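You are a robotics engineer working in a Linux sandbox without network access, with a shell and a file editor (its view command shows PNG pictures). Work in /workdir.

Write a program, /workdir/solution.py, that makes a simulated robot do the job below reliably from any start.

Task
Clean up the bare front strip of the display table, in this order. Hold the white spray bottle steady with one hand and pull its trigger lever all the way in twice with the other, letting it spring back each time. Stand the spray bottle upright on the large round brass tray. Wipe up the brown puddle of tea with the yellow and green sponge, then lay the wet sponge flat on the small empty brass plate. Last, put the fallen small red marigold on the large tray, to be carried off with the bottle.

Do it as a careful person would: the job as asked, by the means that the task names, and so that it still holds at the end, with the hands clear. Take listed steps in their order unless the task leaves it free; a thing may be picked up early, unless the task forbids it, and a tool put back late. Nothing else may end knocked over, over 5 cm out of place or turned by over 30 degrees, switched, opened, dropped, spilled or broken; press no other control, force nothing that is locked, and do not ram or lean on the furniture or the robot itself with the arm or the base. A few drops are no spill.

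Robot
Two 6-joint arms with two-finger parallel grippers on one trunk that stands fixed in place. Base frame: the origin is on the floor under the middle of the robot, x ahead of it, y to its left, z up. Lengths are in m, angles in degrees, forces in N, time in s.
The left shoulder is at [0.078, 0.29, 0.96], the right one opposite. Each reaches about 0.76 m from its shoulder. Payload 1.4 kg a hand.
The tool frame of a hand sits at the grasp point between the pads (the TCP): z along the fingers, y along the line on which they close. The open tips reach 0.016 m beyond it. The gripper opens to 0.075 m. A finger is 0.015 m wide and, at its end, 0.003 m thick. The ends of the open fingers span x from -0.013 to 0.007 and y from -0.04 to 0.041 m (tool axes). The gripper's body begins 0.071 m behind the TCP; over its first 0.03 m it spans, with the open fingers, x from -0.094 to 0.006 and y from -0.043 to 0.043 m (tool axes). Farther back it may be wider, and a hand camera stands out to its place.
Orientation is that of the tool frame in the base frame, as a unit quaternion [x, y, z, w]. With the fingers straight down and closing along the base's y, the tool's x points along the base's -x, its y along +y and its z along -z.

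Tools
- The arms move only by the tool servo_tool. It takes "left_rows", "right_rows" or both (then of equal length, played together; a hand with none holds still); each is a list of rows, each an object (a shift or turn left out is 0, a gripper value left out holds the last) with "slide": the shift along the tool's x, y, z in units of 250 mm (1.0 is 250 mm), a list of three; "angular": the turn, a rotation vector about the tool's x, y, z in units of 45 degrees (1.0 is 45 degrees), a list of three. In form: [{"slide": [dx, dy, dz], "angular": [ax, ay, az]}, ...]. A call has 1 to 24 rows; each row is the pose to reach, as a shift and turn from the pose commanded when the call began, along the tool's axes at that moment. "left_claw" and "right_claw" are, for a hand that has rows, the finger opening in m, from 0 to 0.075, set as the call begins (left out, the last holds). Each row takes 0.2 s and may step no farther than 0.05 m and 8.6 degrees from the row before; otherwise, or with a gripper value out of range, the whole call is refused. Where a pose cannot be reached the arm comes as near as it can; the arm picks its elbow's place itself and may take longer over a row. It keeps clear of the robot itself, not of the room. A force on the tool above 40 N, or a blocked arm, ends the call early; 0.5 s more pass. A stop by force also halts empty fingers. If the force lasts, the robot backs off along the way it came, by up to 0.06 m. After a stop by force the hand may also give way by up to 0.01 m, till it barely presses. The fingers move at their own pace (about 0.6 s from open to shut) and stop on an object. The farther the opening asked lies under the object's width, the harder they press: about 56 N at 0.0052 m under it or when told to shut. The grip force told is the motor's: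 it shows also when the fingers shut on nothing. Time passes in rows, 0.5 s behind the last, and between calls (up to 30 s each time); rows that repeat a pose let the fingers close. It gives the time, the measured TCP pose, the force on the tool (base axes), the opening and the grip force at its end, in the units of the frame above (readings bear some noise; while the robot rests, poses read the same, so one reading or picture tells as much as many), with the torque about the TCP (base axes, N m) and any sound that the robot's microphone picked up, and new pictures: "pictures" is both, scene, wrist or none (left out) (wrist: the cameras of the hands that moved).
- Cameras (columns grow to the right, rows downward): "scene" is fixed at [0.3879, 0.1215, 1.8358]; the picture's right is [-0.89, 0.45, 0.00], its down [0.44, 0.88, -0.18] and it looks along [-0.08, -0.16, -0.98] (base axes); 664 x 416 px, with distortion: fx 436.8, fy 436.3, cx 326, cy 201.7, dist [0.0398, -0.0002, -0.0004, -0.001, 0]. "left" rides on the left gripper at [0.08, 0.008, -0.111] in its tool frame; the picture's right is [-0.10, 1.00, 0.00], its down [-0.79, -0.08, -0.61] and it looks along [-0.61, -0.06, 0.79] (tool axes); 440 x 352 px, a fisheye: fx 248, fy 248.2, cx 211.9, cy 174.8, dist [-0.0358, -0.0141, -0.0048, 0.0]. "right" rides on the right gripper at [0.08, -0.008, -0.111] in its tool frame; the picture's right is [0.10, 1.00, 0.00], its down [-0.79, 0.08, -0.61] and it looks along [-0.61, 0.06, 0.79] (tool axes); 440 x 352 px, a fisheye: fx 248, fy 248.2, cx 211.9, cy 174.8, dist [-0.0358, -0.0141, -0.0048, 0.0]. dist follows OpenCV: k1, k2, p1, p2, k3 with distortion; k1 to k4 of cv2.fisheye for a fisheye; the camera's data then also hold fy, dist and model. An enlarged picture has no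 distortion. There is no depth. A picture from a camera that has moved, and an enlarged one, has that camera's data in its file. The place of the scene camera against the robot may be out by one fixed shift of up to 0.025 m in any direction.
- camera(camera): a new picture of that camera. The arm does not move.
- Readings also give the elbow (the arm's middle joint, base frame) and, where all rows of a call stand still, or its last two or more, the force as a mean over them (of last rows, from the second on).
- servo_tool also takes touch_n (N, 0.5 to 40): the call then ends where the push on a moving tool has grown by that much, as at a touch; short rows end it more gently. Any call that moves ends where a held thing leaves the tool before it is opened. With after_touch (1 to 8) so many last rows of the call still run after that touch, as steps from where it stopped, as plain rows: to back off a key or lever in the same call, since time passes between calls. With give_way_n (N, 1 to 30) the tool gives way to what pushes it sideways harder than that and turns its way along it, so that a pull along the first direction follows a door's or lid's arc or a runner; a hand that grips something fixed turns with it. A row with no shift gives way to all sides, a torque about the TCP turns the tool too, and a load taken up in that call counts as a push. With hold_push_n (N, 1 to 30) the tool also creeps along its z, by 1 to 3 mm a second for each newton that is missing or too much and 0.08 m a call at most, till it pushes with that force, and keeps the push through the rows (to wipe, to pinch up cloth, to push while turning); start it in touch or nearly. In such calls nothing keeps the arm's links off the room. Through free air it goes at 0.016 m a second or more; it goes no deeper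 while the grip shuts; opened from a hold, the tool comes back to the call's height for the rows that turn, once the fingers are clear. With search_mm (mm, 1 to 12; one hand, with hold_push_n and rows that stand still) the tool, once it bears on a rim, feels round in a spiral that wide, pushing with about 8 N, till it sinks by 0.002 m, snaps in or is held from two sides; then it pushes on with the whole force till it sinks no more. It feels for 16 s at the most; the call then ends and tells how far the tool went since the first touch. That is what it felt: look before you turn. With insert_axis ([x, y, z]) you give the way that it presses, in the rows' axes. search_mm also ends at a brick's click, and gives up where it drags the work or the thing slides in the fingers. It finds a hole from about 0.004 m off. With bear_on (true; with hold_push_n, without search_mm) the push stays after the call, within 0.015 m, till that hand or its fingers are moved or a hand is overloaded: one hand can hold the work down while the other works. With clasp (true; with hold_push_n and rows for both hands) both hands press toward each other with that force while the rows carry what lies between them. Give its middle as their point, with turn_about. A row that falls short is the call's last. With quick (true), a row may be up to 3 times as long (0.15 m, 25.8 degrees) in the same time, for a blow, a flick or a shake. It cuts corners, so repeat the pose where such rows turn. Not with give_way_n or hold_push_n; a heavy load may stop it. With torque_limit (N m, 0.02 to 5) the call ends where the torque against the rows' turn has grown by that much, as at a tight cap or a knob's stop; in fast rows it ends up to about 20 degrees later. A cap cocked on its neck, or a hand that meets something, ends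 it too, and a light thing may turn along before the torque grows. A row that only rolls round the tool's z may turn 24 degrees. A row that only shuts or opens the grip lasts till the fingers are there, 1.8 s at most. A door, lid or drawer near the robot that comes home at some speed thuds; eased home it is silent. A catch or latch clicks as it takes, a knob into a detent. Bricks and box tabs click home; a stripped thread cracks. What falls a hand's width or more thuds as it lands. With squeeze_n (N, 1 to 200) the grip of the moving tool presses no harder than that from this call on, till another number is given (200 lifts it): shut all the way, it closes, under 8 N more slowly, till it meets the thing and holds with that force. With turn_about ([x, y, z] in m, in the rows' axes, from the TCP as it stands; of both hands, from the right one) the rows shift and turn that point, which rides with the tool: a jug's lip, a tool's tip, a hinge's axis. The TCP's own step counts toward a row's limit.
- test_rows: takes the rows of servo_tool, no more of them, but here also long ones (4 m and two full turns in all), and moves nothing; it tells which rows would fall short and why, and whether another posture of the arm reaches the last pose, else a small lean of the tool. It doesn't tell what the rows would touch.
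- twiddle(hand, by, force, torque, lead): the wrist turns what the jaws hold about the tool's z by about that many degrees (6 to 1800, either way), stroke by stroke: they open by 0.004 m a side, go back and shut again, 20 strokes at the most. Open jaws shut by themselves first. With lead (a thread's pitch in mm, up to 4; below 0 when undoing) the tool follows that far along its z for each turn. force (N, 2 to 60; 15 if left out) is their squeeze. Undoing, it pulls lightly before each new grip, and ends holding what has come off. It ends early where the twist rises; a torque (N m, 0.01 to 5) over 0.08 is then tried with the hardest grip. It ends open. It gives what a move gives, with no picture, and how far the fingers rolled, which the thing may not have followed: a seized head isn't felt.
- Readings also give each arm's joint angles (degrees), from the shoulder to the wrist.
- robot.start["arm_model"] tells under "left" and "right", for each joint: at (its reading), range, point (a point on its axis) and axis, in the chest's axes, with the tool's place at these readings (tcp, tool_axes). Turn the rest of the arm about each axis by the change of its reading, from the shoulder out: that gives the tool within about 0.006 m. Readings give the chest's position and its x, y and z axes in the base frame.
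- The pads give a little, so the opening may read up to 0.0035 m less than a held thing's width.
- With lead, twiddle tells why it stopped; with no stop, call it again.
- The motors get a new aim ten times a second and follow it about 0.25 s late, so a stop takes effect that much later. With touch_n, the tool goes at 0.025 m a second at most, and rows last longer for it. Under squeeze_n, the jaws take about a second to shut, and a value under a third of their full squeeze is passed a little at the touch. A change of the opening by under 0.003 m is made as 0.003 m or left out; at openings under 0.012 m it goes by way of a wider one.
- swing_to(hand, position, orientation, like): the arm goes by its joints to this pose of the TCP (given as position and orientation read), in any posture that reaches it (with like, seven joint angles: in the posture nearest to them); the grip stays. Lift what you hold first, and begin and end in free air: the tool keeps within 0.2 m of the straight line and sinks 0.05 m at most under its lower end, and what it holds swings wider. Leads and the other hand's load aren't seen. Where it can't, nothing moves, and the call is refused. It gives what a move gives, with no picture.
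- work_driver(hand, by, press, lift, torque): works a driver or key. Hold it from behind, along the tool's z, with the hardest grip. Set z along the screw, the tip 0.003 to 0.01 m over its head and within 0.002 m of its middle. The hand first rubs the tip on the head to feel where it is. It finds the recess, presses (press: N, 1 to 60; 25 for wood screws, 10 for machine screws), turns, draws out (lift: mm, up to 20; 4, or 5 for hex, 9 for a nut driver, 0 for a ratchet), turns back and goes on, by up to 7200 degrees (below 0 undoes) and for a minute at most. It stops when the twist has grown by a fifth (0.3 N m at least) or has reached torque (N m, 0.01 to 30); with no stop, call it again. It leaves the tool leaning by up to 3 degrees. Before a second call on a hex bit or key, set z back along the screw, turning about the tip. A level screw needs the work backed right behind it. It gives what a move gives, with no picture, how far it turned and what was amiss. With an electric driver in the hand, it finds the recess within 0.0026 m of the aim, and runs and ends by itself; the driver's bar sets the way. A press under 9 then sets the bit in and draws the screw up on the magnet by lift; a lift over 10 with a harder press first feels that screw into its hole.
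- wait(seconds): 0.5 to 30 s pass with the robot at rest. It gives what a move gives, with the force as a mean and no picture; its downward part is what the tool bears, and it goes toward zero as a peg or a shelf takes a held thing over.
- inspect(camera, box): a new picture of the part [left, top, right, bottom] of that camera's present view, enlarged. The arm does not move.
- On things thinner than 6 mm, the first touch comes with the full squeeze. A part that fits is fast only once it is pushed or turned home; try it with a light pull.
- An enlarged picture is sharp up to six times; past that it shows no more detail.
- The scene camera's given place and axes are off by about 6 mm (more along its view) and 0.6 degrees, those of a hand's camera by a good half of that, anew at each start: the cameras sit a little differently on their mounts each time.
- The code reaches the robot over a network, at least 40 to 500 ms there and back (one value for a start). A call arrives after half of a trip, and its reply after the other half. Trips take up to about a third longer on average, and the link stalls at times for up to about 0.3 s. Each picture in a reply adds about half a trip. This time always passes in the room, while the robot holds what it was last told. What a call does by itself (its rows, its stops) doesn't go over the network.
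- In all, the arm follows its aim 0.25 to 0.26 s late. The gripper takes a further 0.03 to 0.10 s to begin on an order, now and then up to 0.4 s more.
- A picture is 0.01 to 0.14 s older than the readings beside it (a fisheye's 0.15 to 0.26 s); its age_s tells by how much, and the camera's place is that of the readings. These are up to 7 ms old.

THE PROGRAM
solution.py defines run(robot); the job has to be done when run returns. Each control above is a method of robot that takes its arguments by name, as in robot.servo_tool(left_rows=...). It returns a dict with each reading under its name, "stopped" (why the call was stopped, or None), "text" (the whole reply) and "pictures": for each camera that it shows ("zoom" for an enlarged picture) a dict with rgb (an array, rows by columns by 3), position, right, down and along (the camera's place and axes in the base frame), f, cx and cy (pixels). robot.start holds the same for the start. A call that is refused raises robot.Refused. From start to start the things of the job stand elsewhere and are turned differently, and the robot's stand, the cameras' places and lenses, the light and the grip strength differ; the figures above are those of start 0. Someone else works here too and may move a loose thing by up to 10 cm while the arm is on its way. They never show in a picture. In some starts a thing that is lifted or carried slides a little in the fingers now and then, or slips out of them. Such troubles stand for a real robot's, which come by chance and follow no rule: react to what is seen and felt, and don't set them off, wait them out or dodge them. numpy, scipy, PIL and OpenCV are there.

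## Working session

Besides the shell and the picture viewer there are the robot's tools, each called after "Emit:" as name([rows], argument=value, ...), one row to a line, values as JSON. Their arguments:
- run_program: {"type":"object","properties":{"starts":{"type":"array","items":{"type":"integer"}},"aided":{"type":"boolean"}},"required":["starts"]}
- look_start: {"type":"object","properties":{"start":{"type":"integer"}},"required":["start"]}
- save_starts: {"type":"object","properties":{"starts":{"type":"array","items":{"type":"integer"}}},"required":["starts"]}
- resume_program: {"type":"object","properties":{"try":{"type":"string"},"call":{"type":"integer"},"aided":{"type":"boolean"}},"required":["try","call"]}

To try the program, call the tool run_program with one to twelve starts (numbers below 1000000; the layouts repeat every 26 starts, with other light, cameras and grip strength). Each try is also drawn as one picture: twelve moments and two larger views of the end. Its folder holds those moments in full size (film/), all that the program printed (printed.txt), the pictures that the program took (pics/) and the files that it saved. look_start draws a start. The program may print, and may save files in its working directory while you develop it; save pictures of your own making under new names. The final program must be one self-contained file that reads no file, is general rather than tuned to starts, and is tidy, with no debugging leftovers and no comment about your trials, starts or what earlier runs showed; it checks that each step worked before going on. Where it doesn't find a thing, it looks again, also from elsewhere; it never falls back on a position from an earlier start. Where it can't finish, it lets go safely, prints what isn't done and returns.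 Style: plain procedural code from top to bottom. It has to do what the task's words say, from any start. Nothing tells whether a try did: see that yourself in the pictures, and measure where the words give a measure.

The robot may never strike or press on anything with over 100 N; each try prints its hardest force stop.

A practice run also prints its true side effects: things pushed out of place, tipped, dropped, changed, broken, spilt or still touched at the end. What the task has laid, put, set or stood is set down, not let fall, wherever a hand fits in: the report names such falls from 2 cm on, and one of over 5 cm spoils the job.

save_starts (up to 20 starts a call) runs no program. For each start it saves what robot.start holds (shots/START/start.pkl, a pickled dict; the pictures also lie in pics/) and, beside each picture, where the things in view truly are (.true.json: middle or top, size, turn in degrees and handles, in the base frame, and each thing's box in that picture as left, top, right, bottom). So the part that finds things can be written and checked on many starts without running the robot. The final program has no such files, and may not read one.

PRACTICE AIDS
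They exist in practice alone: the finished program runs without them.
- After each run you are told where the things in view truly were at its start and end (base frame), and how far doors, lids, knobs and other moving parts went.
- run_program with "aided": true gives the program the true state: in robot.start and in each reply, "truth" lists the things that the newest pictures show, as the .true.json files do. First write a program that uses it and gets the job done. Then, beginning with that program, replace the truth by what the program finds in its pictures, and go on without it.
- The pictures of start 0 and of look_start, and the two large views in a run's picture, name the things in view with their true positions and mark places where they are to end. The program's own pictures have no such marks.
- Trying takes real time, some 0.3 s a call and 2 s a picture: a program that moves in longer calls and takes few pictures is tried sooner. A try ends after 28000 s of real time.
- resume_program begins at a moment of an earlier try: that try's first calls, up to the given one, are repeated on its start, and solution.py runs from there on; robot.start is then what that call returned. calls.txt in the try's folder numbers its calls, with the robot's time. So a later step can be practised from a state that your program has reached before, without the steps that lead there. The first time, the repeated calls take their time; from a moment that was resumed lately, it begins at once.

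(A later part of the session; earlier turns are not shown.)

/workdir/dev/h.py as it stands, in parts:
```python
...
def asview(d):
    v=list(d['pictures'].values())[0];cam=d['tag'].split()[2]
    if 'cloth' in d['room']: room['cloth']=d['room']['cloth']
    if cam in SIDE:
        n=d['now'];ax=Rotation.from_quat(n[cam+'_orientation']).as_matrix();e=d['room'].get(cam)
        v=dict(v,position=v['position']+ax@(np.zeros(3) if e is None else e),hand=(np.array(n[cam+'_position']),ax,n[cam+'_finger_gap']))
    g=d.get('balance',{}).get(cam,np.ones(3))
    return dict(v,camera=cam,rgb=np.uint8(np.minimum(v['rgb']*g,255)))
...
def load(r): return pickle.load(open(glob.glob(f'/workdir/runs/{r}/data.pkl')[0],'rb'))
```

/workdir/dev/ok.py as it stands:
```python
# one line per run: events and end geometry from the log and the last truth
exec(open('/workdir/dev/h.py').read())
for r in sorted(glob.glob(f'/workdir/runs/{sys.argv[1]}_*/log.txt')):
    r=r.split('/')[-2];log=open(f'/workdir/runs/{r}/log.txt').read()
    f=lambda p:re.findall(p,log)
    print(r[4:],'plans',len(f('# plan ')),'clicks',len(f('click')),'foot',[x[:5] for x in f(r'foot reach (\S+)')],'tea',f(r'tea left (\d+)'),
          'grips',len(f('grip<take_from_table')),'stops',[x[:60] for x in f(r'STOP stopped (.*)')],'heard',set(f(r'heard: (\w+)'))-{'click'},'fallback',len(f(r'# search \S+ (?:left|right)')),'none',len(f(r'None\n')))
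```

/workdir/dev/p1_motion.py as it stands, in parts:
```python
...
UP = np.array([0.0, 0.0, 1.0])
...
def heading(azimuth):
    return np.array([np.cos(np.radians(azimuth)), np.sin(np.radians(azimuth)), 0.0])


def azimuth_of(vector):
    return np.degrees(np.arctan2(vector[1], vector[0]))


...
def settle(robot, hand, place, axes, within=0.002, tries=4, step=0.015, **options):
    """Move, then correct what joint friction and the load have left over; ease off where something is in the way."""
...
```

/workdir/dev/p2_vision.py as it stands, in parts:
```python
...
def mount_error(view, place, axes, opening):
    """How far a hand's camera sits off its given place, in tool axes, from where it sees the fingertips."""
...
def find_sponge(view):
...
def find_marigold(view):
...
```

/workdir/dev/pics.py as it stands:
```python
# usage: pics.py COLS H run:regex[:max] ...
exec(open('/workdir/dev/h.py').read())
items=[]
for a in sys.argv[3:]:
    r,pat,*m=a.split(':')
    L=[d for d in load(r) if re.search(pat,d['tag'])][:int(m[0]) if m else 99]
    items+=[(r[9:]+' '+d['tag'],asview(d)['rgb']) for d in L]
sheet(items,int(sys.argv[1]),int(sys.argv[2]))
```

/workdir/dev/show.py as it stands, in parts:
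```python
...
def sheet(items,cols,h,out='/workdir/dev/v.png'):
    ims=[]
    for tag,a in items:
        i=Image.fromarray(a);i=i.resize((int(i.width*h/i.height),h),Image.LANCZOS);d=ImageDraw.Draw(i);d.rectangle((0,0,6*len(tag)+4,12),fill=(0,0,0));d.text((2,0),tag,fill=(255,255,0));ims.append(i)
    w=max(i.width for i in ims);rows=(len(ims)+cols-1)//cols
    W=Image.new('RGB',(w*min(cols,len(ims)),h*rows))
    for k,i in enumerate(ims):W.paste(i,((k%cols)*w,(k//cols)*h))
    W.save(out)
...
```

```bash
cd /workdir && python3 dev/ok.py 053 | cut -c1-260; n=$(grep -n 'T:red m' runs/053_start505/log.txt | head -1 | cut -d: -f1); sed -n "$n,+150p" runs/053_start505/log.txt | grep -v 'find_bottle\|candidate\|<lambda>' | cut -c1-200 | head -95
```

```text
start427 plans 1 clicks 2 foot ['0.074', '0.074'] tea ['0'] grips 2 stops [] heard set() fallback 0 none 0
start479 plans 1 clicks 2 foot ['0.061', '0.060'] tea ['0'] grips 2 stops [] heard set() fallback 0 none 0
start500 plans 1 clicks 2 foot ['0.065', '0.065'] tea ['12', '0'] grips 3 stops ['in row 17 (right hand): the held thing left the tool; the co'] heard set() fallback 0 none 0
start501 plans 1 clicks 2 foot ['0.060', '0.059'] tea ['0'] grips 2 stops [] heard set() fallback 0 none 0
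start502 plans 1 clicks 2 foot ['0.095', '0.083'] tea ['0'] grips 2 stops [] heard set() fallback 2 none 16
start503 plans 2 clicks 2 foot ['0.067', '0.067'] tea ['0'] grips 2 stops [] heard set() fallback 0 none 0
start504 plans 2 clicks 2 foot ['0.059', '0.059'] tea ['0'] grips 2 stops [] heard set() fallback 0 none 0
start505 plans 1 clicks 2 foot ['0.063', '0.063'] tea ['0'] grips 12 stops ['in row 24 (left hand): the arm was blocked; the commanded po'] heard {'thud'} fallback 2 none 4
start506 plans 1 clicks 2 foot ['0.077', '0.077'] tea ['44', '0'] grips 2 stops [] heard set() fallback 0 none 0
start507 plans 1 clicks 2 foot ['0.065', '0.065'] tea ['18', '0'] grips 2 stops [] heard set() fallback 0 none 0
start508 plans 2 clicks 2 foot ['0.061', '0.060'] tea ['0'] grips 2 stops [] heard set() fallback 0 none 0
start531 plans 1 clicks 2 foot ['0.065', '0.065'] tea ['0'] grips 2 stops [] heard set() fallback 0 none 0
111 look<search camera scene T:red m [0.537, 0.125, 0.762] y38.0 t0 z0.75
   # search find_tray scene {place=[0.4925 0.3556 0.7701] yaw=-1.686e-05 lean=[0. 0.] match=0.8763}
112 look<search camera scene T:red m [0.537, 0.125, 0.762] y38.0 t0 z0.75
115 look<search camera scene T:red m [0.537, 0.125, 0.762] y38.0 t0 z0.75
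   # search find_marigold scene {place=[0.5354 0.1283 0.762 ] yaw=-4.186e-07 lean=[0. 0.] match=0.9045}
116 fold_to<reach l n24 at [0.5215 0.1205 0.8451] err [ 5.1 -3.4 10.1] sag [ 5 -3 10] az -20.7 p 49.0 r -0.6 F [1.3, -1.7, 1.1] gap 0.0559 0.1
117 look<take_from_table camera left T:red m [0.537, 0.125, 0.762] y38.0 t0 z0.75
   # near {place=[0.5497 0.1031 0.7811] yaw=-1.088e-05 lean=[0. 0.] match=0.9185}
118 settle<<genexpr> l n4 at [0.5474 0.1057 0.8258] err [-2.7  2.6 -4. ] sag [ 3 -1  7] az -21.8 p 50.1 r 0.2 F [-5.7, 2.2, 0.7] gap 0.0559 0.0
119 settle<<genexpr> l n1 at [0.55   0.1035 0.8296] err [0.3 0.3 0.4] sag [3 0 7] az -21.9 p 50.2 r 0.2 F [-6.0, 3.1, 0.5] gap 0.0559 0.0
120 look<take_from_table camera left T:red m [0.537, 0.125, 0.762] y38.0 t0 z0.75
   # near {place=[0.5446 0.1035 0.7781] yaw=-1.012e-05 lean=[-0.  0.] match=0.9243}
121 settle<<genexpr> l n2 at [0.5462 0.1027 0.8176] err [ 1.5 -0.6  3.5] sag [ 5 -1 11] az -22.3 p 49.8 r -0.2 F [0.3, -0.1, 2.4] gap 0.0559 0.1
122 settle<<genexpr> l n1 at [0.545  0.103  0.8138] err [ 0.4 -0.5 -0.3] sag [ 5 -2 10] az -22.1 p 49.8 r -0.1 F [-0.6, 0.3, 1.5] gap 0.0559 0.2
123 settle<<genexpr> l n2 at [0.5433 0.1033 0.7996] err [-1.5 -0.  -1.5] sag [ 4 -2  9] az -22.0 p 50.3 r 0.1 F [-0.9, 2.2, 1.7] gap 0.0559 0.0
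124 settle<<genexpr> l n2 at [0.5451 0.1028 0.7888] err [ 0.4 -0.6  2.7] sag [ 4 -3 12] az -22.2 p 50.1 r 0.1 F [-1.9, 1.8, 2.8] gap 0.0559 0.1
125 settle<<genexpr> l n1 at [0.5455 0.1031 0.7883] err [ 0.9 -0.4  2.2] sag [ 5 -3 14] az -22.1 p 49.9 r -0.0 F [0.8, 0.7, 5.9] gap 0.0558 0.1
   # shift left [ 0.0092 -0.0247  0.    ]
126 note<take_from_table camera left T:red m [0.537, 0.125, 0.762] y38.0 t0 z0.75
127 grip<take_from_table l n10 at [0.547  0.1005 0.7878] err [ 1.5 -2.6 -0.5] sag [ 7 -6 13] az -22.3 p 49.0 r -0.4 F [-1.2, 0.7, 2.6] gap 0.0 18.2
128 settle<take_from_table l n3 at [0.5346 0.1076 0.8066] err [ -9.2   3.1 -21.1] sag [-3 -2 -8] az -22.0 p 52.7 r -0.1 F [0.6, 0.6, -3.0] gap 0.0 17.6
129 settle<take_from_table l n2 at [0.5456 0.1036 0.8279] err [ 0.5 -0.1  0.3] sag [-2 -2 -8] az -21.9 p 50.2 r 0.4 F [6.7, -2.3, -3.2] gap 0.0 18.1
130 grip<let_go l n5 at [0.5457 0.1045 0.8278] err [ 0.1  0.9 -0.1] sag [-2 -1 -8] az -21.9 p 50.3 r 0.4 F [0.1, 0.5, -2.8] gap 0.0561 0.1
131 let_go<take_from_table l n3 at [0.5469 0.1046 0.8773] err [-0.1  0.1 -0.5] sag [-1 -1 -8] az -21.9 p 50.3 r 0.4 F [0.6, -0.3, -2.4] gap 0.0561 0.1
132 fold_to<park l n21 at [0.15   0.4937 1.0713] err [1.3 3.4 1.3] sag [1 3 1] az 64.3 p 58.7 r -1.5 F [2.3, 1.8, 3.6] gap 0.0561 0.0
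133 look<search camera scene T:red m [0.517, 0.122, 0.762] y24.0 t0 z0.75
   # search find_tray scene {place=[0.4925 0.3556 0.7701] yaw=-1.787e-05 lean=[0. 0.] match=0.8757}
134 look<search camera scene T:red m [0.517, 0.122, 0.762] y24.0 t0 z0.75
137 look<search camera scene T:red m [0.517, 0.122, 0.762] y24.0 t0 z0.75
   # search find_marigold scene {place=[0.5155 0.1253 0.762 ] yaw=1.287e-06 lean=[0. 0.] match=0.9051}
138 fold_to<reach l n24 at [0.4994 0.1093 0.8429] err [ 2.3 -3.1  7.3] sag [ 2 -3  7] az -22.5 p 49.3 r -1.0 F [-1.2, 0.7, 2.0] gap 0.0561 0.1
139 fold_to<reach l n1 at [0.4986 0.1092 0.8418] err [-0.7 -0.1 -0.5] sag [ 2 -3  7] az -22.5 p 49.3 r -1.0 F [0.2, -0.1, 1.4] gap 0.0561 0.0
140 look<take_from_table camera left T:red m [0.517, 0.122, 0.762] y24.0 t0 z0.75
   # near {place=[0.5281 0.0982 0.7807] yaw=-2.949e-06 lean=[-0.  0.] match=0.9135}
141 settle<<genexpr> l n4 at [0.5265 0.0982 0.8259] err [-1.8 -0.1 -3.2] sag [ 0 -3  4] az -22.9 p 50.0 r -0.5 F [-6.0, 2.4, 1.3] gap 0.0561 0.0
142 settle<<genexpr> l n1 at [0.5278 0.0982 0.8288] err [-0.3 -0.1  0.1] sag [ 0 -3  4] az -23.5 p 50.1 r -0.1 F [-3.9, 2.2, 0.3] gap 0.0561 0.1
143 look<take_from_table camera left T:red m [0.517, 0.122, 0.762] y24.0 t0 z0.75
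   # near {place=[0.5242 0.1003 0.7785] yaw=-2.329e-05 lean=[0. 0.] match=0.9201}
144 settle<<genexpr> l n2 at [0.5262 0.0985 0.8188] err [ 2.1 -1.3  4.4] sag [ 2 -5  8] az -23.5 p 49.9 r 0.1 F [2.2, -0.7, 2.0] gap 0.0561 0.1
145 settle<<genexpr> l n1 at [0.524  0.1007 0.8141] err [-0.2  0.6 -0.3] sag [ 1 -5  8] az -23.5 p 50.0 r 0.1 F [0.2, -0.7, 2.6] gap 0.0561 0.0
146 settle<<genexpr> l n2 at [0.525  0.0998 0.8016] err [ 0.8 -0.2  0.1] sag [ 2 -5  8] az -23.2 p 50.0 r -0.0 F [0.7, 0.3, 2.8] gap 0.0561 0.0
147 settle<<genexpr> l n2 at [0.5231 0.0998 0.7884] err [-1.1 -0.1  2. ] sag [ 1 -6 10] az -23.3 p 50.2 r -0.0 F [-4.2, 1.4, 5.6] gap 0.056 0.1
   # shift left [ 0.0087 -0.0251  0.    ]
148 note<take_from_table camera left T:red m [0.517, 0.122, 0.762] y24.0 t0 z0.75
149 grip<take_from_table l n10 at [0.5241 0.0998 0.7874] err [ 1.  0. -1.] sag [ 2 -6  9] az -23.1 p 49.7 r 0.3 F [-1.5, 0.7, 2.8] gap 0.0 7.5
150 settle<take_from_table l n3 at [0.5176 0.1048 0.8086] err [ -6.3   3.5 -18.8] sag [ -4  -1 -10] az -23.1 p 51.8 r 0.1 F [1.9, 0.3, -3.4] gap 0.0 7.2
151 settle<take_from_table l n2 at [0.5241 0.1003 0.8274] err [-0.5 -0.3  0.1] sag [ -4  -1 -10] az -23.4 p 50.6 r 0.0 F [2.6, -0.3, -2.9] gap 0.0 7.2
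152 grip<let_go l n5 at [0.5243 0.1007 0.8274] err [0.2 0.4 0. ] sag [ -4  -1 -10] az -23.4 p 50.6 r 0.0 F [2.1, -1.7, -2.3] gap 0.056 0.0
153 let_go<take_from_table l n3 at [0.5267 0.101  0.8769] err [ 0.9 -0.1 -0.5] sag [ -2   0 -10] az -23.3 p 50.2 r -0.0 F [0.3, 0.2, -2.2] gap 0.056 0.0
154 fold_to<park l n22 at [0.15   0.4941 1.073 ] err [1.3 3.8 3. ] sag [1 4 3] az 64.3 p 59.5 r -0.7 F [3.8, 1.7, 4.0] gap 0.056 0.1
155 look<search camera scene T:red m [0.501, 0.125, 0.762] y17.0 t0 z0.75
   # search find_tray scene {place=[0.4925 0.3556 0.7701] yaw=-1.581e-05 lean=[0. 0.] match=0.8764}
156 look<search camera scene T:red m [0.501, 0.125, 0.762] y17.0 t0 z0.75
159 look<search camera scene T:red m [0.501, 0.125, 0.762] y17.0 t0 z0.75
   # search find_marigold scene {place=[0.4984 0.1284 0.762 ] yaw=1.601e-06 lean=[0. 0.] match=0.8981}
160 fold_to<reach l n24 at [0.4845 0.1105 0.8434] err [ 4.9 -4.9  8.5] sag [ 5 -5  8] az -23.1 p 49.0 r -0.5 F [0.1, 0.3, 1.2] gap 0.056 0.0
161 look<take_from_table camera left T:red m [0.501, 0.125, 0.762] y17.0 t0 z0.75
   # near {place=[0.5126 0.102  0.7798] yaw=-1.058e-05 lean=[-0.  0.] match=0.9199}
162 settle<<genexpr> l n4 at [0.5094 0.103  0.8252] err [-3.5  0.9 -3.1] sag [ 2 -4  6] az -23.6 p 50.1 r -0.0 F [-3.7, 0.8, 2.0] gap 0.056 0.0
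163 settle<<genexpr> l n1 at [0.5125 0.102  0.8283] err [-0.1 -0.1  0.4] sag [ 2 -4  6] az -23.6 p 50.1 r -0.0 F [-4.9, 0.9, 1.0] gap 0.056 0.1
164 look<take_from_table camera left T:red m [0.501, 0.125, 0.762] y17.0 t0 z0.75
   # near {place=[0.5081 0.1053 0.7775] yaw=-1.14e-05 lean=[0. 0.] match=0.9236}
165 settle<<genexpr> l n2 at [0.51   0.1038 0.817 ] err [ 1.8 -1.2  3.6] sag [ 4 -5 10] az -23.5 p 50.0 r -0.0 F [-2.5, -0.3, 2.5] gap 0.056 0.1
166 settle<<genexpr> l n1 at [0.5078 0.1057 0.812 ] err [-0.3  0.5 -1.4] sag [ 3 -5  8] az -23.4 p 50.2 r 0.0 F [0.7, -0.3, 2.3] gap 0.056 0.1
167 settle<<genexpr> l n2 at [0.5084 0.1058 0.8005] err [0.3 0.7 0. ] sag [ 4 -4  8] az -23.7 p 49.6 r 0.1 F [-6.1, 1.8, 2.9] gap 0.056 0.0
168 settle<<genexpr> l n2 at [0.5083 0.1049 0.7885] err [ 0.  -0.2  3. ] sag [ 4 -5 11] az -23.5 p 49.8 r 0.1 F [-3.6, 1.4, 4.8] gap 0.056 0.0
169 settle<<genexpr> l n1 at [0.5085 0.1053 0.788 ] err [0.4 0.1 2.5] sag [ 4 -5 14] az -23.8 p 49.8 r -0.2 F [-5.7, 1.3, 5.4] gap 0.056 0.0
170 settle<<genexpr> l n1 at [0.5083 0.105  0.7876] err [ 0.2 -0.2  2.1] sag [ 4 -5 16] az -23.6 p 50.1 r -0.1 F [-5.3, 3.2, 5.7] gap 0.056 0.2
   # shift left [ 0.0097 -0.0231  0.    ]
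171 note<take_from_table camera left T:red m [0.501, 0.125, 0.762] y17.0 t0 z0.75
172 grip<take_from_table l n10 at [0.5106 0.1014 0.7869] err [ 2.3 -3.6 -0.7] sag [ 7 -9 15] az -23.9 p 49.3 r -0.9 F [-0.2, -0.3, 4.5] gap 0.0 7.0
173 settle<take_from_table l n3 at [0.5002 0.1106 0.8069] err [ -6.9   3.9 -19.8] sag [-1 -3 -5] az -23.2 p 52.4 r 0.3 F [3.8, -1.5, -3.0] gap 0.0 7.4
174 settle<take_from_table l n2 at [0.5087 0.1074 0.8263] err [ 0.4  1.8 -0.6] sag [ 0 -1 -5] az -23.0 p 50.2 r 0.6 F [6.4, -4.0, -2.9] gap 0.0 6.9
175 grip<let_go l n5 at [0.5091 0.1075 0.8275] err [0.4 0.1 1.2] sag [ 0 -1 -4] az -23.0 p 50.1 r 0.6 F [2.9, -1.2, -2.0] gap 0.0562 0.0
176 let_go<take_from_table l n3 at [0.5081 0.1089 0.8754] err [-1.5  1.2 -2.1] sag [-1  0 -6] az -22.9 p 50.4 r 0.7 F [-0.5, -0.4, -2.9] gap 0.0562 0.1
177 fold_to<park l n22 at [0.1512 0.4922 1.0712] err [2.5 1.9 1.2] sag [2 2 1] az 64.4 p 59.7 r -0.9 F [-1.1, -2.1, -1.7] gap 0.0562 0.1
178 look<search camera scene T:red m [0.482, 0.126, 0.762] y3.0 t0 z0.75
   # search find_tray scene {place=[0.4924 0.3557 0.7701] yaw=1.044e-06 lean=[0. 0.] match=0.8781}
179 look<search camera scene T:red m [0.482, 0.126, 0.762] y3.0 t0 z0.75
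182 look<search camera scene T:red m [0.482, 0.126, 0.762] y3.0 t0 z0.75
   # search find_marigold scene {place=[0.4799 0.1295 0.762 ] yaw=1.684e-07 lean=[0. 0.] match=0.9042}
183 fold_to<reach l n24 at [0.4667 0.1178 0.8414] err [ 4.6 -1.   6.5] sag [ 5 -1  7] az -23.5 p 49.0 r -0.5 F [-0.2, 0.2, 2.0] gap 0.0562 0.0
184 look<take_from_table camera left T:red m [0.482, 0.126, 0.762] y3.0 t0 z0.75
   # near {place=[0.4939 0.101  0.7802] yaw=3.219e-06 lean=[0. 0.] match=0.9225}
185 settle<<genexpr> l n4 at [0.4912 0.1041 0.826 ] err [-3.1  2.9 -2.8] sag [2 2 4] az -24.6 p 50.2 r 0.2 F [-4.6, 3.2, 0.9] gap 0.0562 0.0
186 settle<<genexpr> l n1 at [0.494  0.1012 0.8283] err [0.1 0.1 0. ] sag [2 2 4] az -24.8 p 50.1 r -0.1 F [-3.6, 1.7, 0.5] gap 0.0562 0.1
187 look<take_from_table camera left T:red m [0.482, 0.126, 0.762] y3.0 t0 z0.75
   # near {place=[0.489  0.1023 0.7773] yaw=-1.122e-05 lean=[-0. -0.] match=0.9298}
188 settle<<genexpr> l n2 at [0.4916 0.1003 0.8165] err [ 2.5 -1.8  3.2] sag [5 0 8] az -24.8 p 50.0 r 0.1 F [0.3, 0.4, 2.2] gap 0.0562 0.0
189 settle<<genexpr> l n1 at [0.4877 0.1019 0.8116] err [-1.3 -0.4 -1.7] sag [3 0 6] az -24.9 p 50.2 r 0.0 F [0.8, 0.8, 2.5] gap 0.0562 0.1
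190 settle<<genexpr> l n2 at [0.4897 0.1016 0.8013] err [ 0.6 -0.6  1. ] sag [ 4 -1  7] az -24.5 p 49.9 r -0.1 F [0.4, -0.3, 2.2] gap 0.0562 0.0
191 settle<<genexpr> l n2 at [0.4894 0.1017 0.7883] err [ 0.3 -0.4  3. ] sag [ 4 -1 10] az -24.9 p 49.8 r -0.1 F [-0.5, 0.9, 5.0] gap 0.0562 0.1
192 settle<<genexpr> l n1 at [0.4895 0.1024 0.7879] err [0.5 0.1 2.6] sag [ 5 -1 12] az -24.7 p 49.9 r -0.1 F [-0.8, 0.3, 6.7] gap 0.0561 0.0
193 settle<<genexpr> l n1 at [0.4895 0.1017 0.7875] err [ 0.5 -0.6  2.2] sag [ 5 -2 14] az -24.7 p 49.9 r -0.1 F [-1.8, 1.4, 7.8] gap 0.0562 0.0
   # shift left [ 0.0091 -0.0272  0.    ]
```

```bash
cd /workdir && python3 dev/pics.py 3 352 '053_start505:^(120|126|148) ' '053_start531:take_from_table' >/dev/null; python3 - <<'E'
exec(open('/workdir/dev/h.py').read())
np.set_printoptions(precision=4)
for r in ('053_start505','053_start531','053_start427','053_start479'):
    D=load(r); print(r,D[-1]['room']['left'],D[-1]['room']['right'],[d['tag'] for d in D if 'left take_from' in d['tag']][:3])
E
python3 dev/pics.py 3 352 '053_start505:^(117|120|126) ' '053_start531:left take_from_table'; grep -n -A60 '^def mount_error' dev/p2_vision.py | head -70
```

```text
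053_start505 None [ 0.0043  0.0022 -0.0047] ['117 camera left take_from_table', '120 camera left take_from_table', '126 camera left take_from_table']
053_start531 [ 0.0046  0.0006 -0.0111] [0.0032 0.0018 0.0039] ['114 camera left take_from_table', '117 camera left take_from_table', '122 camera left take_from_table']
053_start427 None [-0.0015  0.0065  0.0045] ['116 camera left take_from_table', '118 camera left take_from_table', '123 camera left take_from_table']
053_start479 [-0.0068 -0.0024  0.0037] [-0.0031 -0.0028  0.0091] ['116 camera left take_from_table', '119 camera left take_from_table', '127 camera left take_from_table']
37:def mount_error(view, place, axes, opening):
38-    """How far a hand's camera sits off its given place, in tool axes, from where it sees the fingertips."""
39-    tips = np.array([place + axes @ [0.006, side * (opening / 2 + 0.002), 0.0145] for side in (-1, 1)])
40-    seen = []
41-    for column, row in project(view, tips).astype(int):
42-        window = cv2.resize(view["rgb"][row - 25:row + 45, column - 35:column + 35], None, fx=3, fy=3,
43-                            interpolation=cv2.INTER_CUBIC)
44-        warm, _, bright = tints(window, 1.5)
45-        finger = bright[-30:] < np.percentile(bright[-30:], 15)
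46-        grey = ((bright < 0.55 * bright[-30:][finger].mean() + 0.45 * np.percentile(bright[:60], 60))
47-                & (warm > np.median(warm[-30:][finger]) - 0.18))
48-        labels = ndimage.label(ndimage.binary_opening(grey, np.ones((4, 4))))[0]
49-        rows, columns = np.nonzero(labels == max(1, np.bincount(labels[-1], labels[-1] > 0).argmax()))
50-        if len(rows) < 600 or rows.min() == 0 or (rows < rows.min() + 24).sum() > 600:
51-            return None
52-        seen.append([column - 35 + (columns[rows < rows.min() + 9].mean() - 1) / 3, row - 25 + (rows.min() - 1) / 3])
53-    slopes = np.array([(project(view, tips - 0.001 * axis) - project(view, tips)).ravel() * 1000 for axis in axes.T])
54-    error = np.linalg.lstsq(slopes.T, (seen - project(view, tips)).ravel(), rcond=None)[0]
55-    return error if np.linalg.norm(error) < 0.016 else None
56-
57-
58-def ring(radius_x, radius_y, height, squareness=2.0, count=24):
59-    angles = np.linspace(0, 2 * np.pi, count, endpoint=False)
60-    x, y = np.cos(angles), np.sin(angles)
61-    norm = (np.abs(x) ** squareness + np.abs(y) ** squareness) ** (1 / squareness)
62-    return np.column_stack([radius_x * x / norm, radius_y * y / norm, np.full(count, height)])
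63-
64-
65-def drum(radius, low, high):
66-    return np.vstack([ring(radius, radius, low), ring(radius, radius, high)])
67-
68-
69-def slab(outline, width):
70-    return np.array([[x, side * width / 2, z] for x, z in outline for side in (-1, 1)])
71-
72-
73-def render(view, parts, place, axes):
74-    """Picture of convex parts at a pose, painted in their order."""
75-    canvas = np.zeros(view["rgb"].shape, np.uint8)
76-    for points, paint in parts:
77-        pixels = np.clip(project(view, points @ axes.T + place), -3000, 3000)
78-        cv2.fillConvexPoly(canvas, cv2.convexHull(np.int32(pixels * 16)), paint, cv2.LINE_AA, 4)
79-    return canvas.astype(np.float32) / 255
80-
81-
82-def render_bottle(view, place, axes, pulled=0.0):
83-    """The bottle, its origin in the middle of the collar and its x towards the nozzle."""
84-    ahead, _, above = axes.T @ (view["position"] - place)
85-    body = [(np.vstack([ring(0.053, 0.029, -COLLAR, 2.6), ring(0.053, 0.029, -0.122, 2.6)]), LABEL),
86-            (np.vstack([ring(0.053, 0.029, -0.122, 2.6), ring(0.046, 0.027, -0.103, 2.5),
87-                        ring(0.015, 0.014, -0.040)]), WHITE)]
88-    neck = [(drum(0.0144, -0.040, -0.0094), WHITE)]
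89-    collar = [(drum(0.017, -0.0094, 0.0094), ORANGE), (drum(0.011, 0.0094, 0.022), ORANGE)]
90-    tail = [(slab([(-0.019, 0.020), (-0.019, 0.051), (-0.031, 0.043), (-0.040, 0.012), (-0.035, 0.009)], 0.024), WHITE)]
91-    head = [(slab([(-0.019, 0.020), (0.0456, 0.029), (0.0456, 0.051), (-0.019, 0.051)], 0.024), WHITE)]
92-    nozzle = [(slab([(0.0456, 0.0335), (0.0597, 0.0335), (0.0597, 0.0473), (0.0456, 0.0473)], 0.0156), ORANGE)]
93-    pivot = np.array([0.0365, 0, 0.029])
94-    lever = [((slab(outline, 0.0134) - pivot) @ turn([0, pulled, 0]).T + pivot, ORANGE)
95-             for outline in ([(0.0346, 0.028), (0.0416, 0.028), (0.0489, 0.002), (0.0421, 0.002)],
96-                             [(0.0489, 0.002), (0.0421, 0.002), (0.0405, -0.019), (0.0453, -0.019)])]
97-    column = neck + collar if above > -0.0094 else collar + neck
```

View /workdir/dev/v.png

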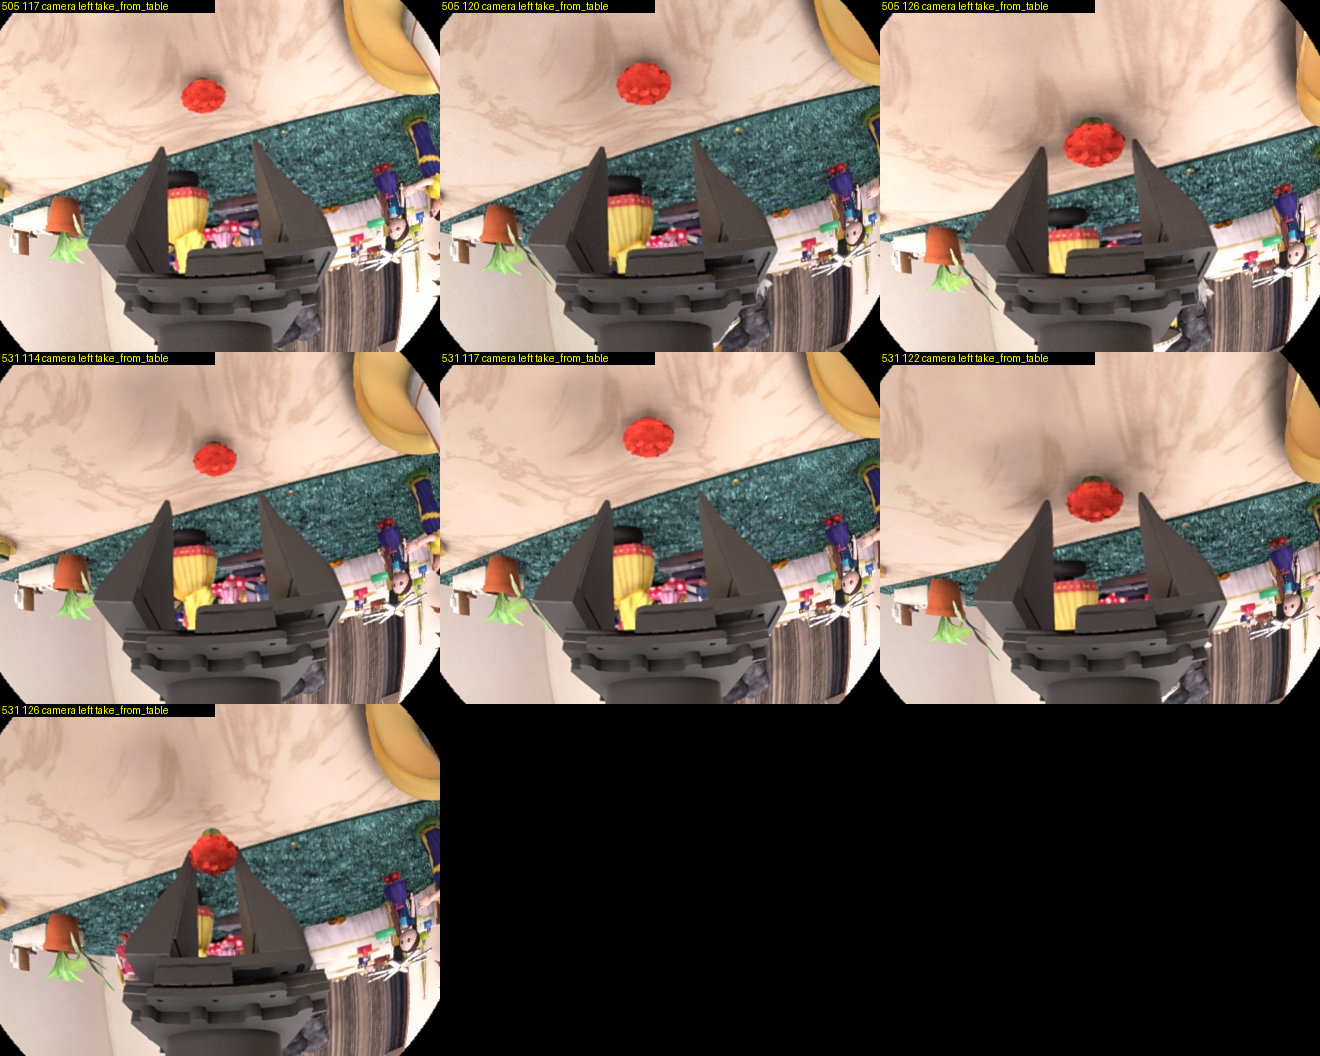

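```bash
cd /workdir && cat > dev/t63.py <<'E'
exec(open('/workdir/dev/h.py').read())
np.set_printoptions(precision=1)
rows=[];none=0;tot=0
for f in sorted(glob.glob('/workdir/runs/*/log.txt')):
    r=f.split('/')[-2]
    if int(r[:3])<int(sys.argv[1]) or int(r[:3]) in (40,41,43,44,45): continue
    t=open(f).read(); ms=list(re.finditer(r'(\d+) grip<take_from_table l .*? sag \[(.*?)\] az \S+ p (\S+) .* gap (\S+) \S+.*\n\d+ settle.* gap (\S+)',t))
    if not ms: continue
    D=load(r); tot+=1
    M=D[-1]['room']
    if M.get('left') is None or M.get('right') is None: print(r,'mount none',M.get('left'),M.get('right'))
    for m in ms[:2]:
        d=next(d for d in D if d['tag'].startswith(f'{int(m[1])-1} '))
        v=asview(d); place,axes,g=v['hand']
        raw=dict(v,position=list(d['pictures'].values())[0]['position'])
        e=mount_error(raw,place,axes,g); used=d['room'].get('left')
        best=e if e is not None else used
        if best is None: continue
        found=find_marigold(dict(raw,position=raw['position']+axes@best,near=place-0.008*UP))
        if not found: print(r,'not found'); continue
        rel=found['place']-place; az=azimuth_of(axes[:,2])
        rows.append((1000*rel@heading(az),1000*rel[2],1000*(axes.T@rel)[[0,2]],r,float(m[3]),m[2].split()[2],m[4],m[5],None if e is None else e*1000,None if used is None else used*1000))
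rows.sort(key=lambda x:x[2][0])
for x in rows[:6]+rows[-12:]: print(f'{x[0]:.1f} {x[1]:.1f}',*x[2:])
A=np.array([[x[0],x[1],*x[2]] for x in rows if float(x[7])>0.01]);print(tot,len(A),A.mean(0),A.std(0),np.percentile(A,[2,98],axis=0))
print('miss',[(x[3],x[2]) for x in rows if float(x[7])<0.01])
E
python3 dev/t63.py 28; grep -n -B1 -A22 '^def find_marigold' dev/p2_vision.py
```

```text
030_start155 mount none None [ 0. -0. -0.]
030_start163 mount none None [-0. -0. -0.]
030_start164 mount none None [ 0.  0. -0.]
051_start427 mount none None [-0.  0.  0.]
053_start427 mount none None [-0.  0.  0.]
053_start505 mount none None [ 0.  0. -0.]
12.1 -5.8 [-5.6 12.2] 051_start450 50.1 10 0.0232 0.0232 None [-2.9  0.5  4.3]
11.9 -7.2 [-4.6 13.1] 032_start182 48.6 6 0.0234 0.0234 [-0.8 -0.9  1.5] [-0.  -0.6  2.5]
11.9 -7.4 [-4.4 13.3] 052_start411 49.9 8 0.0227 0.0227 [ 4.1  0.9 -3.4] [ 3.9  0.8 -3. ]
10.0 -5.2 [-4.3 10.4] 032_start185 49.6 7 0.0253 0.0253 [ 5.6 -0.4 -2.8] [ 3.9  0.2 -1.5]
11.5 -7.2 [-4.2 12.9] 038_start290 50.2 9 0.0257 0.0258 [  5.8   0.6 -10.6] [  6.3   0.3 -10.5]
8.0 -2.8 [-3.7  7.6] 028_start148 45.1 7 0.0231 0.0231 None [-8.  -1.   7.2]
3.9 -8.1 [2.3 8.7] 028_start151 49.8 7 0.0238 0.0238 [ 1.1 -2.5  1.2] [ 0.7 -3.   1.9]
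2.7 -10.7 [4.8 9.9] 053_start531 49.9 6 0.0249 0.0246 [ 3.9 -1.1 -7.5] [  4.6   0.6 -11.1]
-0.2 -7.4 [4.9 5.5] 051_start427 50.6 8 0.024 0.024 [-2.3  3.4 -0.5] None
-0.1 -8.7 [5.6 6.6] 030_start168 50.3 5 0.022 0.022 None [ 1.9  2.1 -1.1]
0.9 -10.1 [5.7 8.4] 053_start479 50.5 8 0.0248 0.0248 [-6.7 -2.4  3.3] [-6.8 -2.4  3.7]
-0.3 -10.0 [6.7 7.5] 053_start427 49.8 7 0.0231 0.0229 [-1.6  3.3  0.1] None
-1.0 -10.1 [7.3 7.1] 028_start141 50.0 5 0.0248 0.0248 [-1.2  0.8 -4.1] [-1.4  0.8 -3.7]
-2.2 -8.8 [7.4 5.3] 052_start479 50.2 5 0.0244 0.0244 [-7.1 -1.7  3. ] [-6.8 -2.4  3.7]
-0.7 -11.0 [7.6 8. ] 051_start479 50.0 7 0.0248 0.0248 [-6.6 -2.6  3.5] [-6.8 -2.4  3.7]
-2.0 -11.6 [9.1 7.5] 030_start167 50.3 4 0.0238 0.0238 None [ 6.7  1.1 -8.7]
-8.6 -7.4 [11.3  0.2] 053_start505 49.7 9 0.0 0.0 [ 3.6  3.  -9.7] None
-11.0 -7.4 [13.2 -1.4] 053_start505 49.0 13 0.0 0.0 [  4.1   3.2 -10. ] None
81 78 [ 6.6 -7.3 -0.3  9.9] [3.3 2.  3.  2.5] [[ -1.5 -11.3  -4.5   3.3]
 [ 11.9  -1.7   7.5  13.2]]
miss [('053_start505', array([11.3,  0.2])), ('053_start505', array([13.2, -1.4]))]
438-
439:def find_marigold(view):
440-    rgb, x, y = strip_map(view, TABLE + 0.014)
441-    red = marigold_red(rgb)
442-    score = (mean_over(red, patch(lambda dx, dy: np.hypot(dx, dy) < 0.015, 0.002, 0.016))
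443-             - 1.5 * mean_over(red, patch(lambda dx, dy: np.abs(np.hypot(dx, dy) - 0.029) < 0.005, 0.002, 0.035)))
444-    place, score, _ = peak(view, score - 0.3 * (x > room["cloth"] + 0.01), x, y, TABLE + 0.012)
445-    if score < 0.35:
446-        return None
447-    found = fit_solid(view, marigold_shape(), lambda part: (marigold_red(part["rgb"]), 1.0), place, 0,
448-                      [0.02, 0.02, view_slack(view), 0.01, 0.01, 0.01], (3, 1))
449-    return found if found and found["match"] > (0.6 if "hand" in view else 0.33) else None
450-
451-
452-def find_dish(view, dish):
453-    radius, depth = dish
454-    bare = bare_tints(view)
455-    rgb, x, y = strip_map(view, TABLE + depth, 0.003)
456-    metal, weight = brass(rgb, bare)
457-
458-    def band(evidence, inner, outer):
459-        return mean_over(evidence, patch(lambda dx, dy: (np.hypot(dx, dy) >= inner) & (np.hypot(dx, dy) < outer),
460-                                         0.003, outer))
461-    votes = (2 * metal - 1) * weight * (rgb.max(-1) > 0) * (1 - glare(rgb))
```

```bash
cd /workdir && cat > dev/t64.py <<'E'
exec(open('/workdir/dev/h.py').read())
np.set_printoptions(precision=1)
rows=[]
for f in sorted(glob.glob('/workdir/runs/*/log.txt')):
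    r=f.split('/')[-2]
    if int(r[:3])<31 or int(r[:3]) in (40,41,43,44,45): continue
    t=open(f).read(); ms=list(re.finditer(r'(\d+) grip<take_from_table r ',t))
    if not ms: continue
    D=load(r); m=ms[0]
    d=next(d for d in D if d['tag'].startswith(f'{int(m[1])-1} '))
    v=asview(d); place,axes,g=v['hand']
    found=find_sponge(dict(v,near=place+0.009*UP))
    if not found: print(r,'not found'); continue
    rel=found['place']-place; az=azimuth_of(axes[:,1])-90
    rows.append((1000*rel@heading(az),1000*rel@heading(az+90),1000*rel[2],found['match']))
A=np.array(rows);print(len(A),A.mean(0),A.std(0),A.min(0),A.max(0))
items=[]
import os
from PIL import Image
for r in ('030_start155','030_start163','030_start164','053_start427','053_start505','053_start531'):
    items.append((r,np.array(Image.open(f'/workdir/runs/{r}/pics/000_left.png').convert('RGB'))[90:230,110:320]))
sheet(items,3,280)
E
python3 dev/t64.py
```

```text
59 [-0.4  0.1  5.6  0.9] [1.4 1.6 2.  0.1] [-3.  -3.8 -0.3  0.8] [3.4 3.7 8.5 1. ]
```

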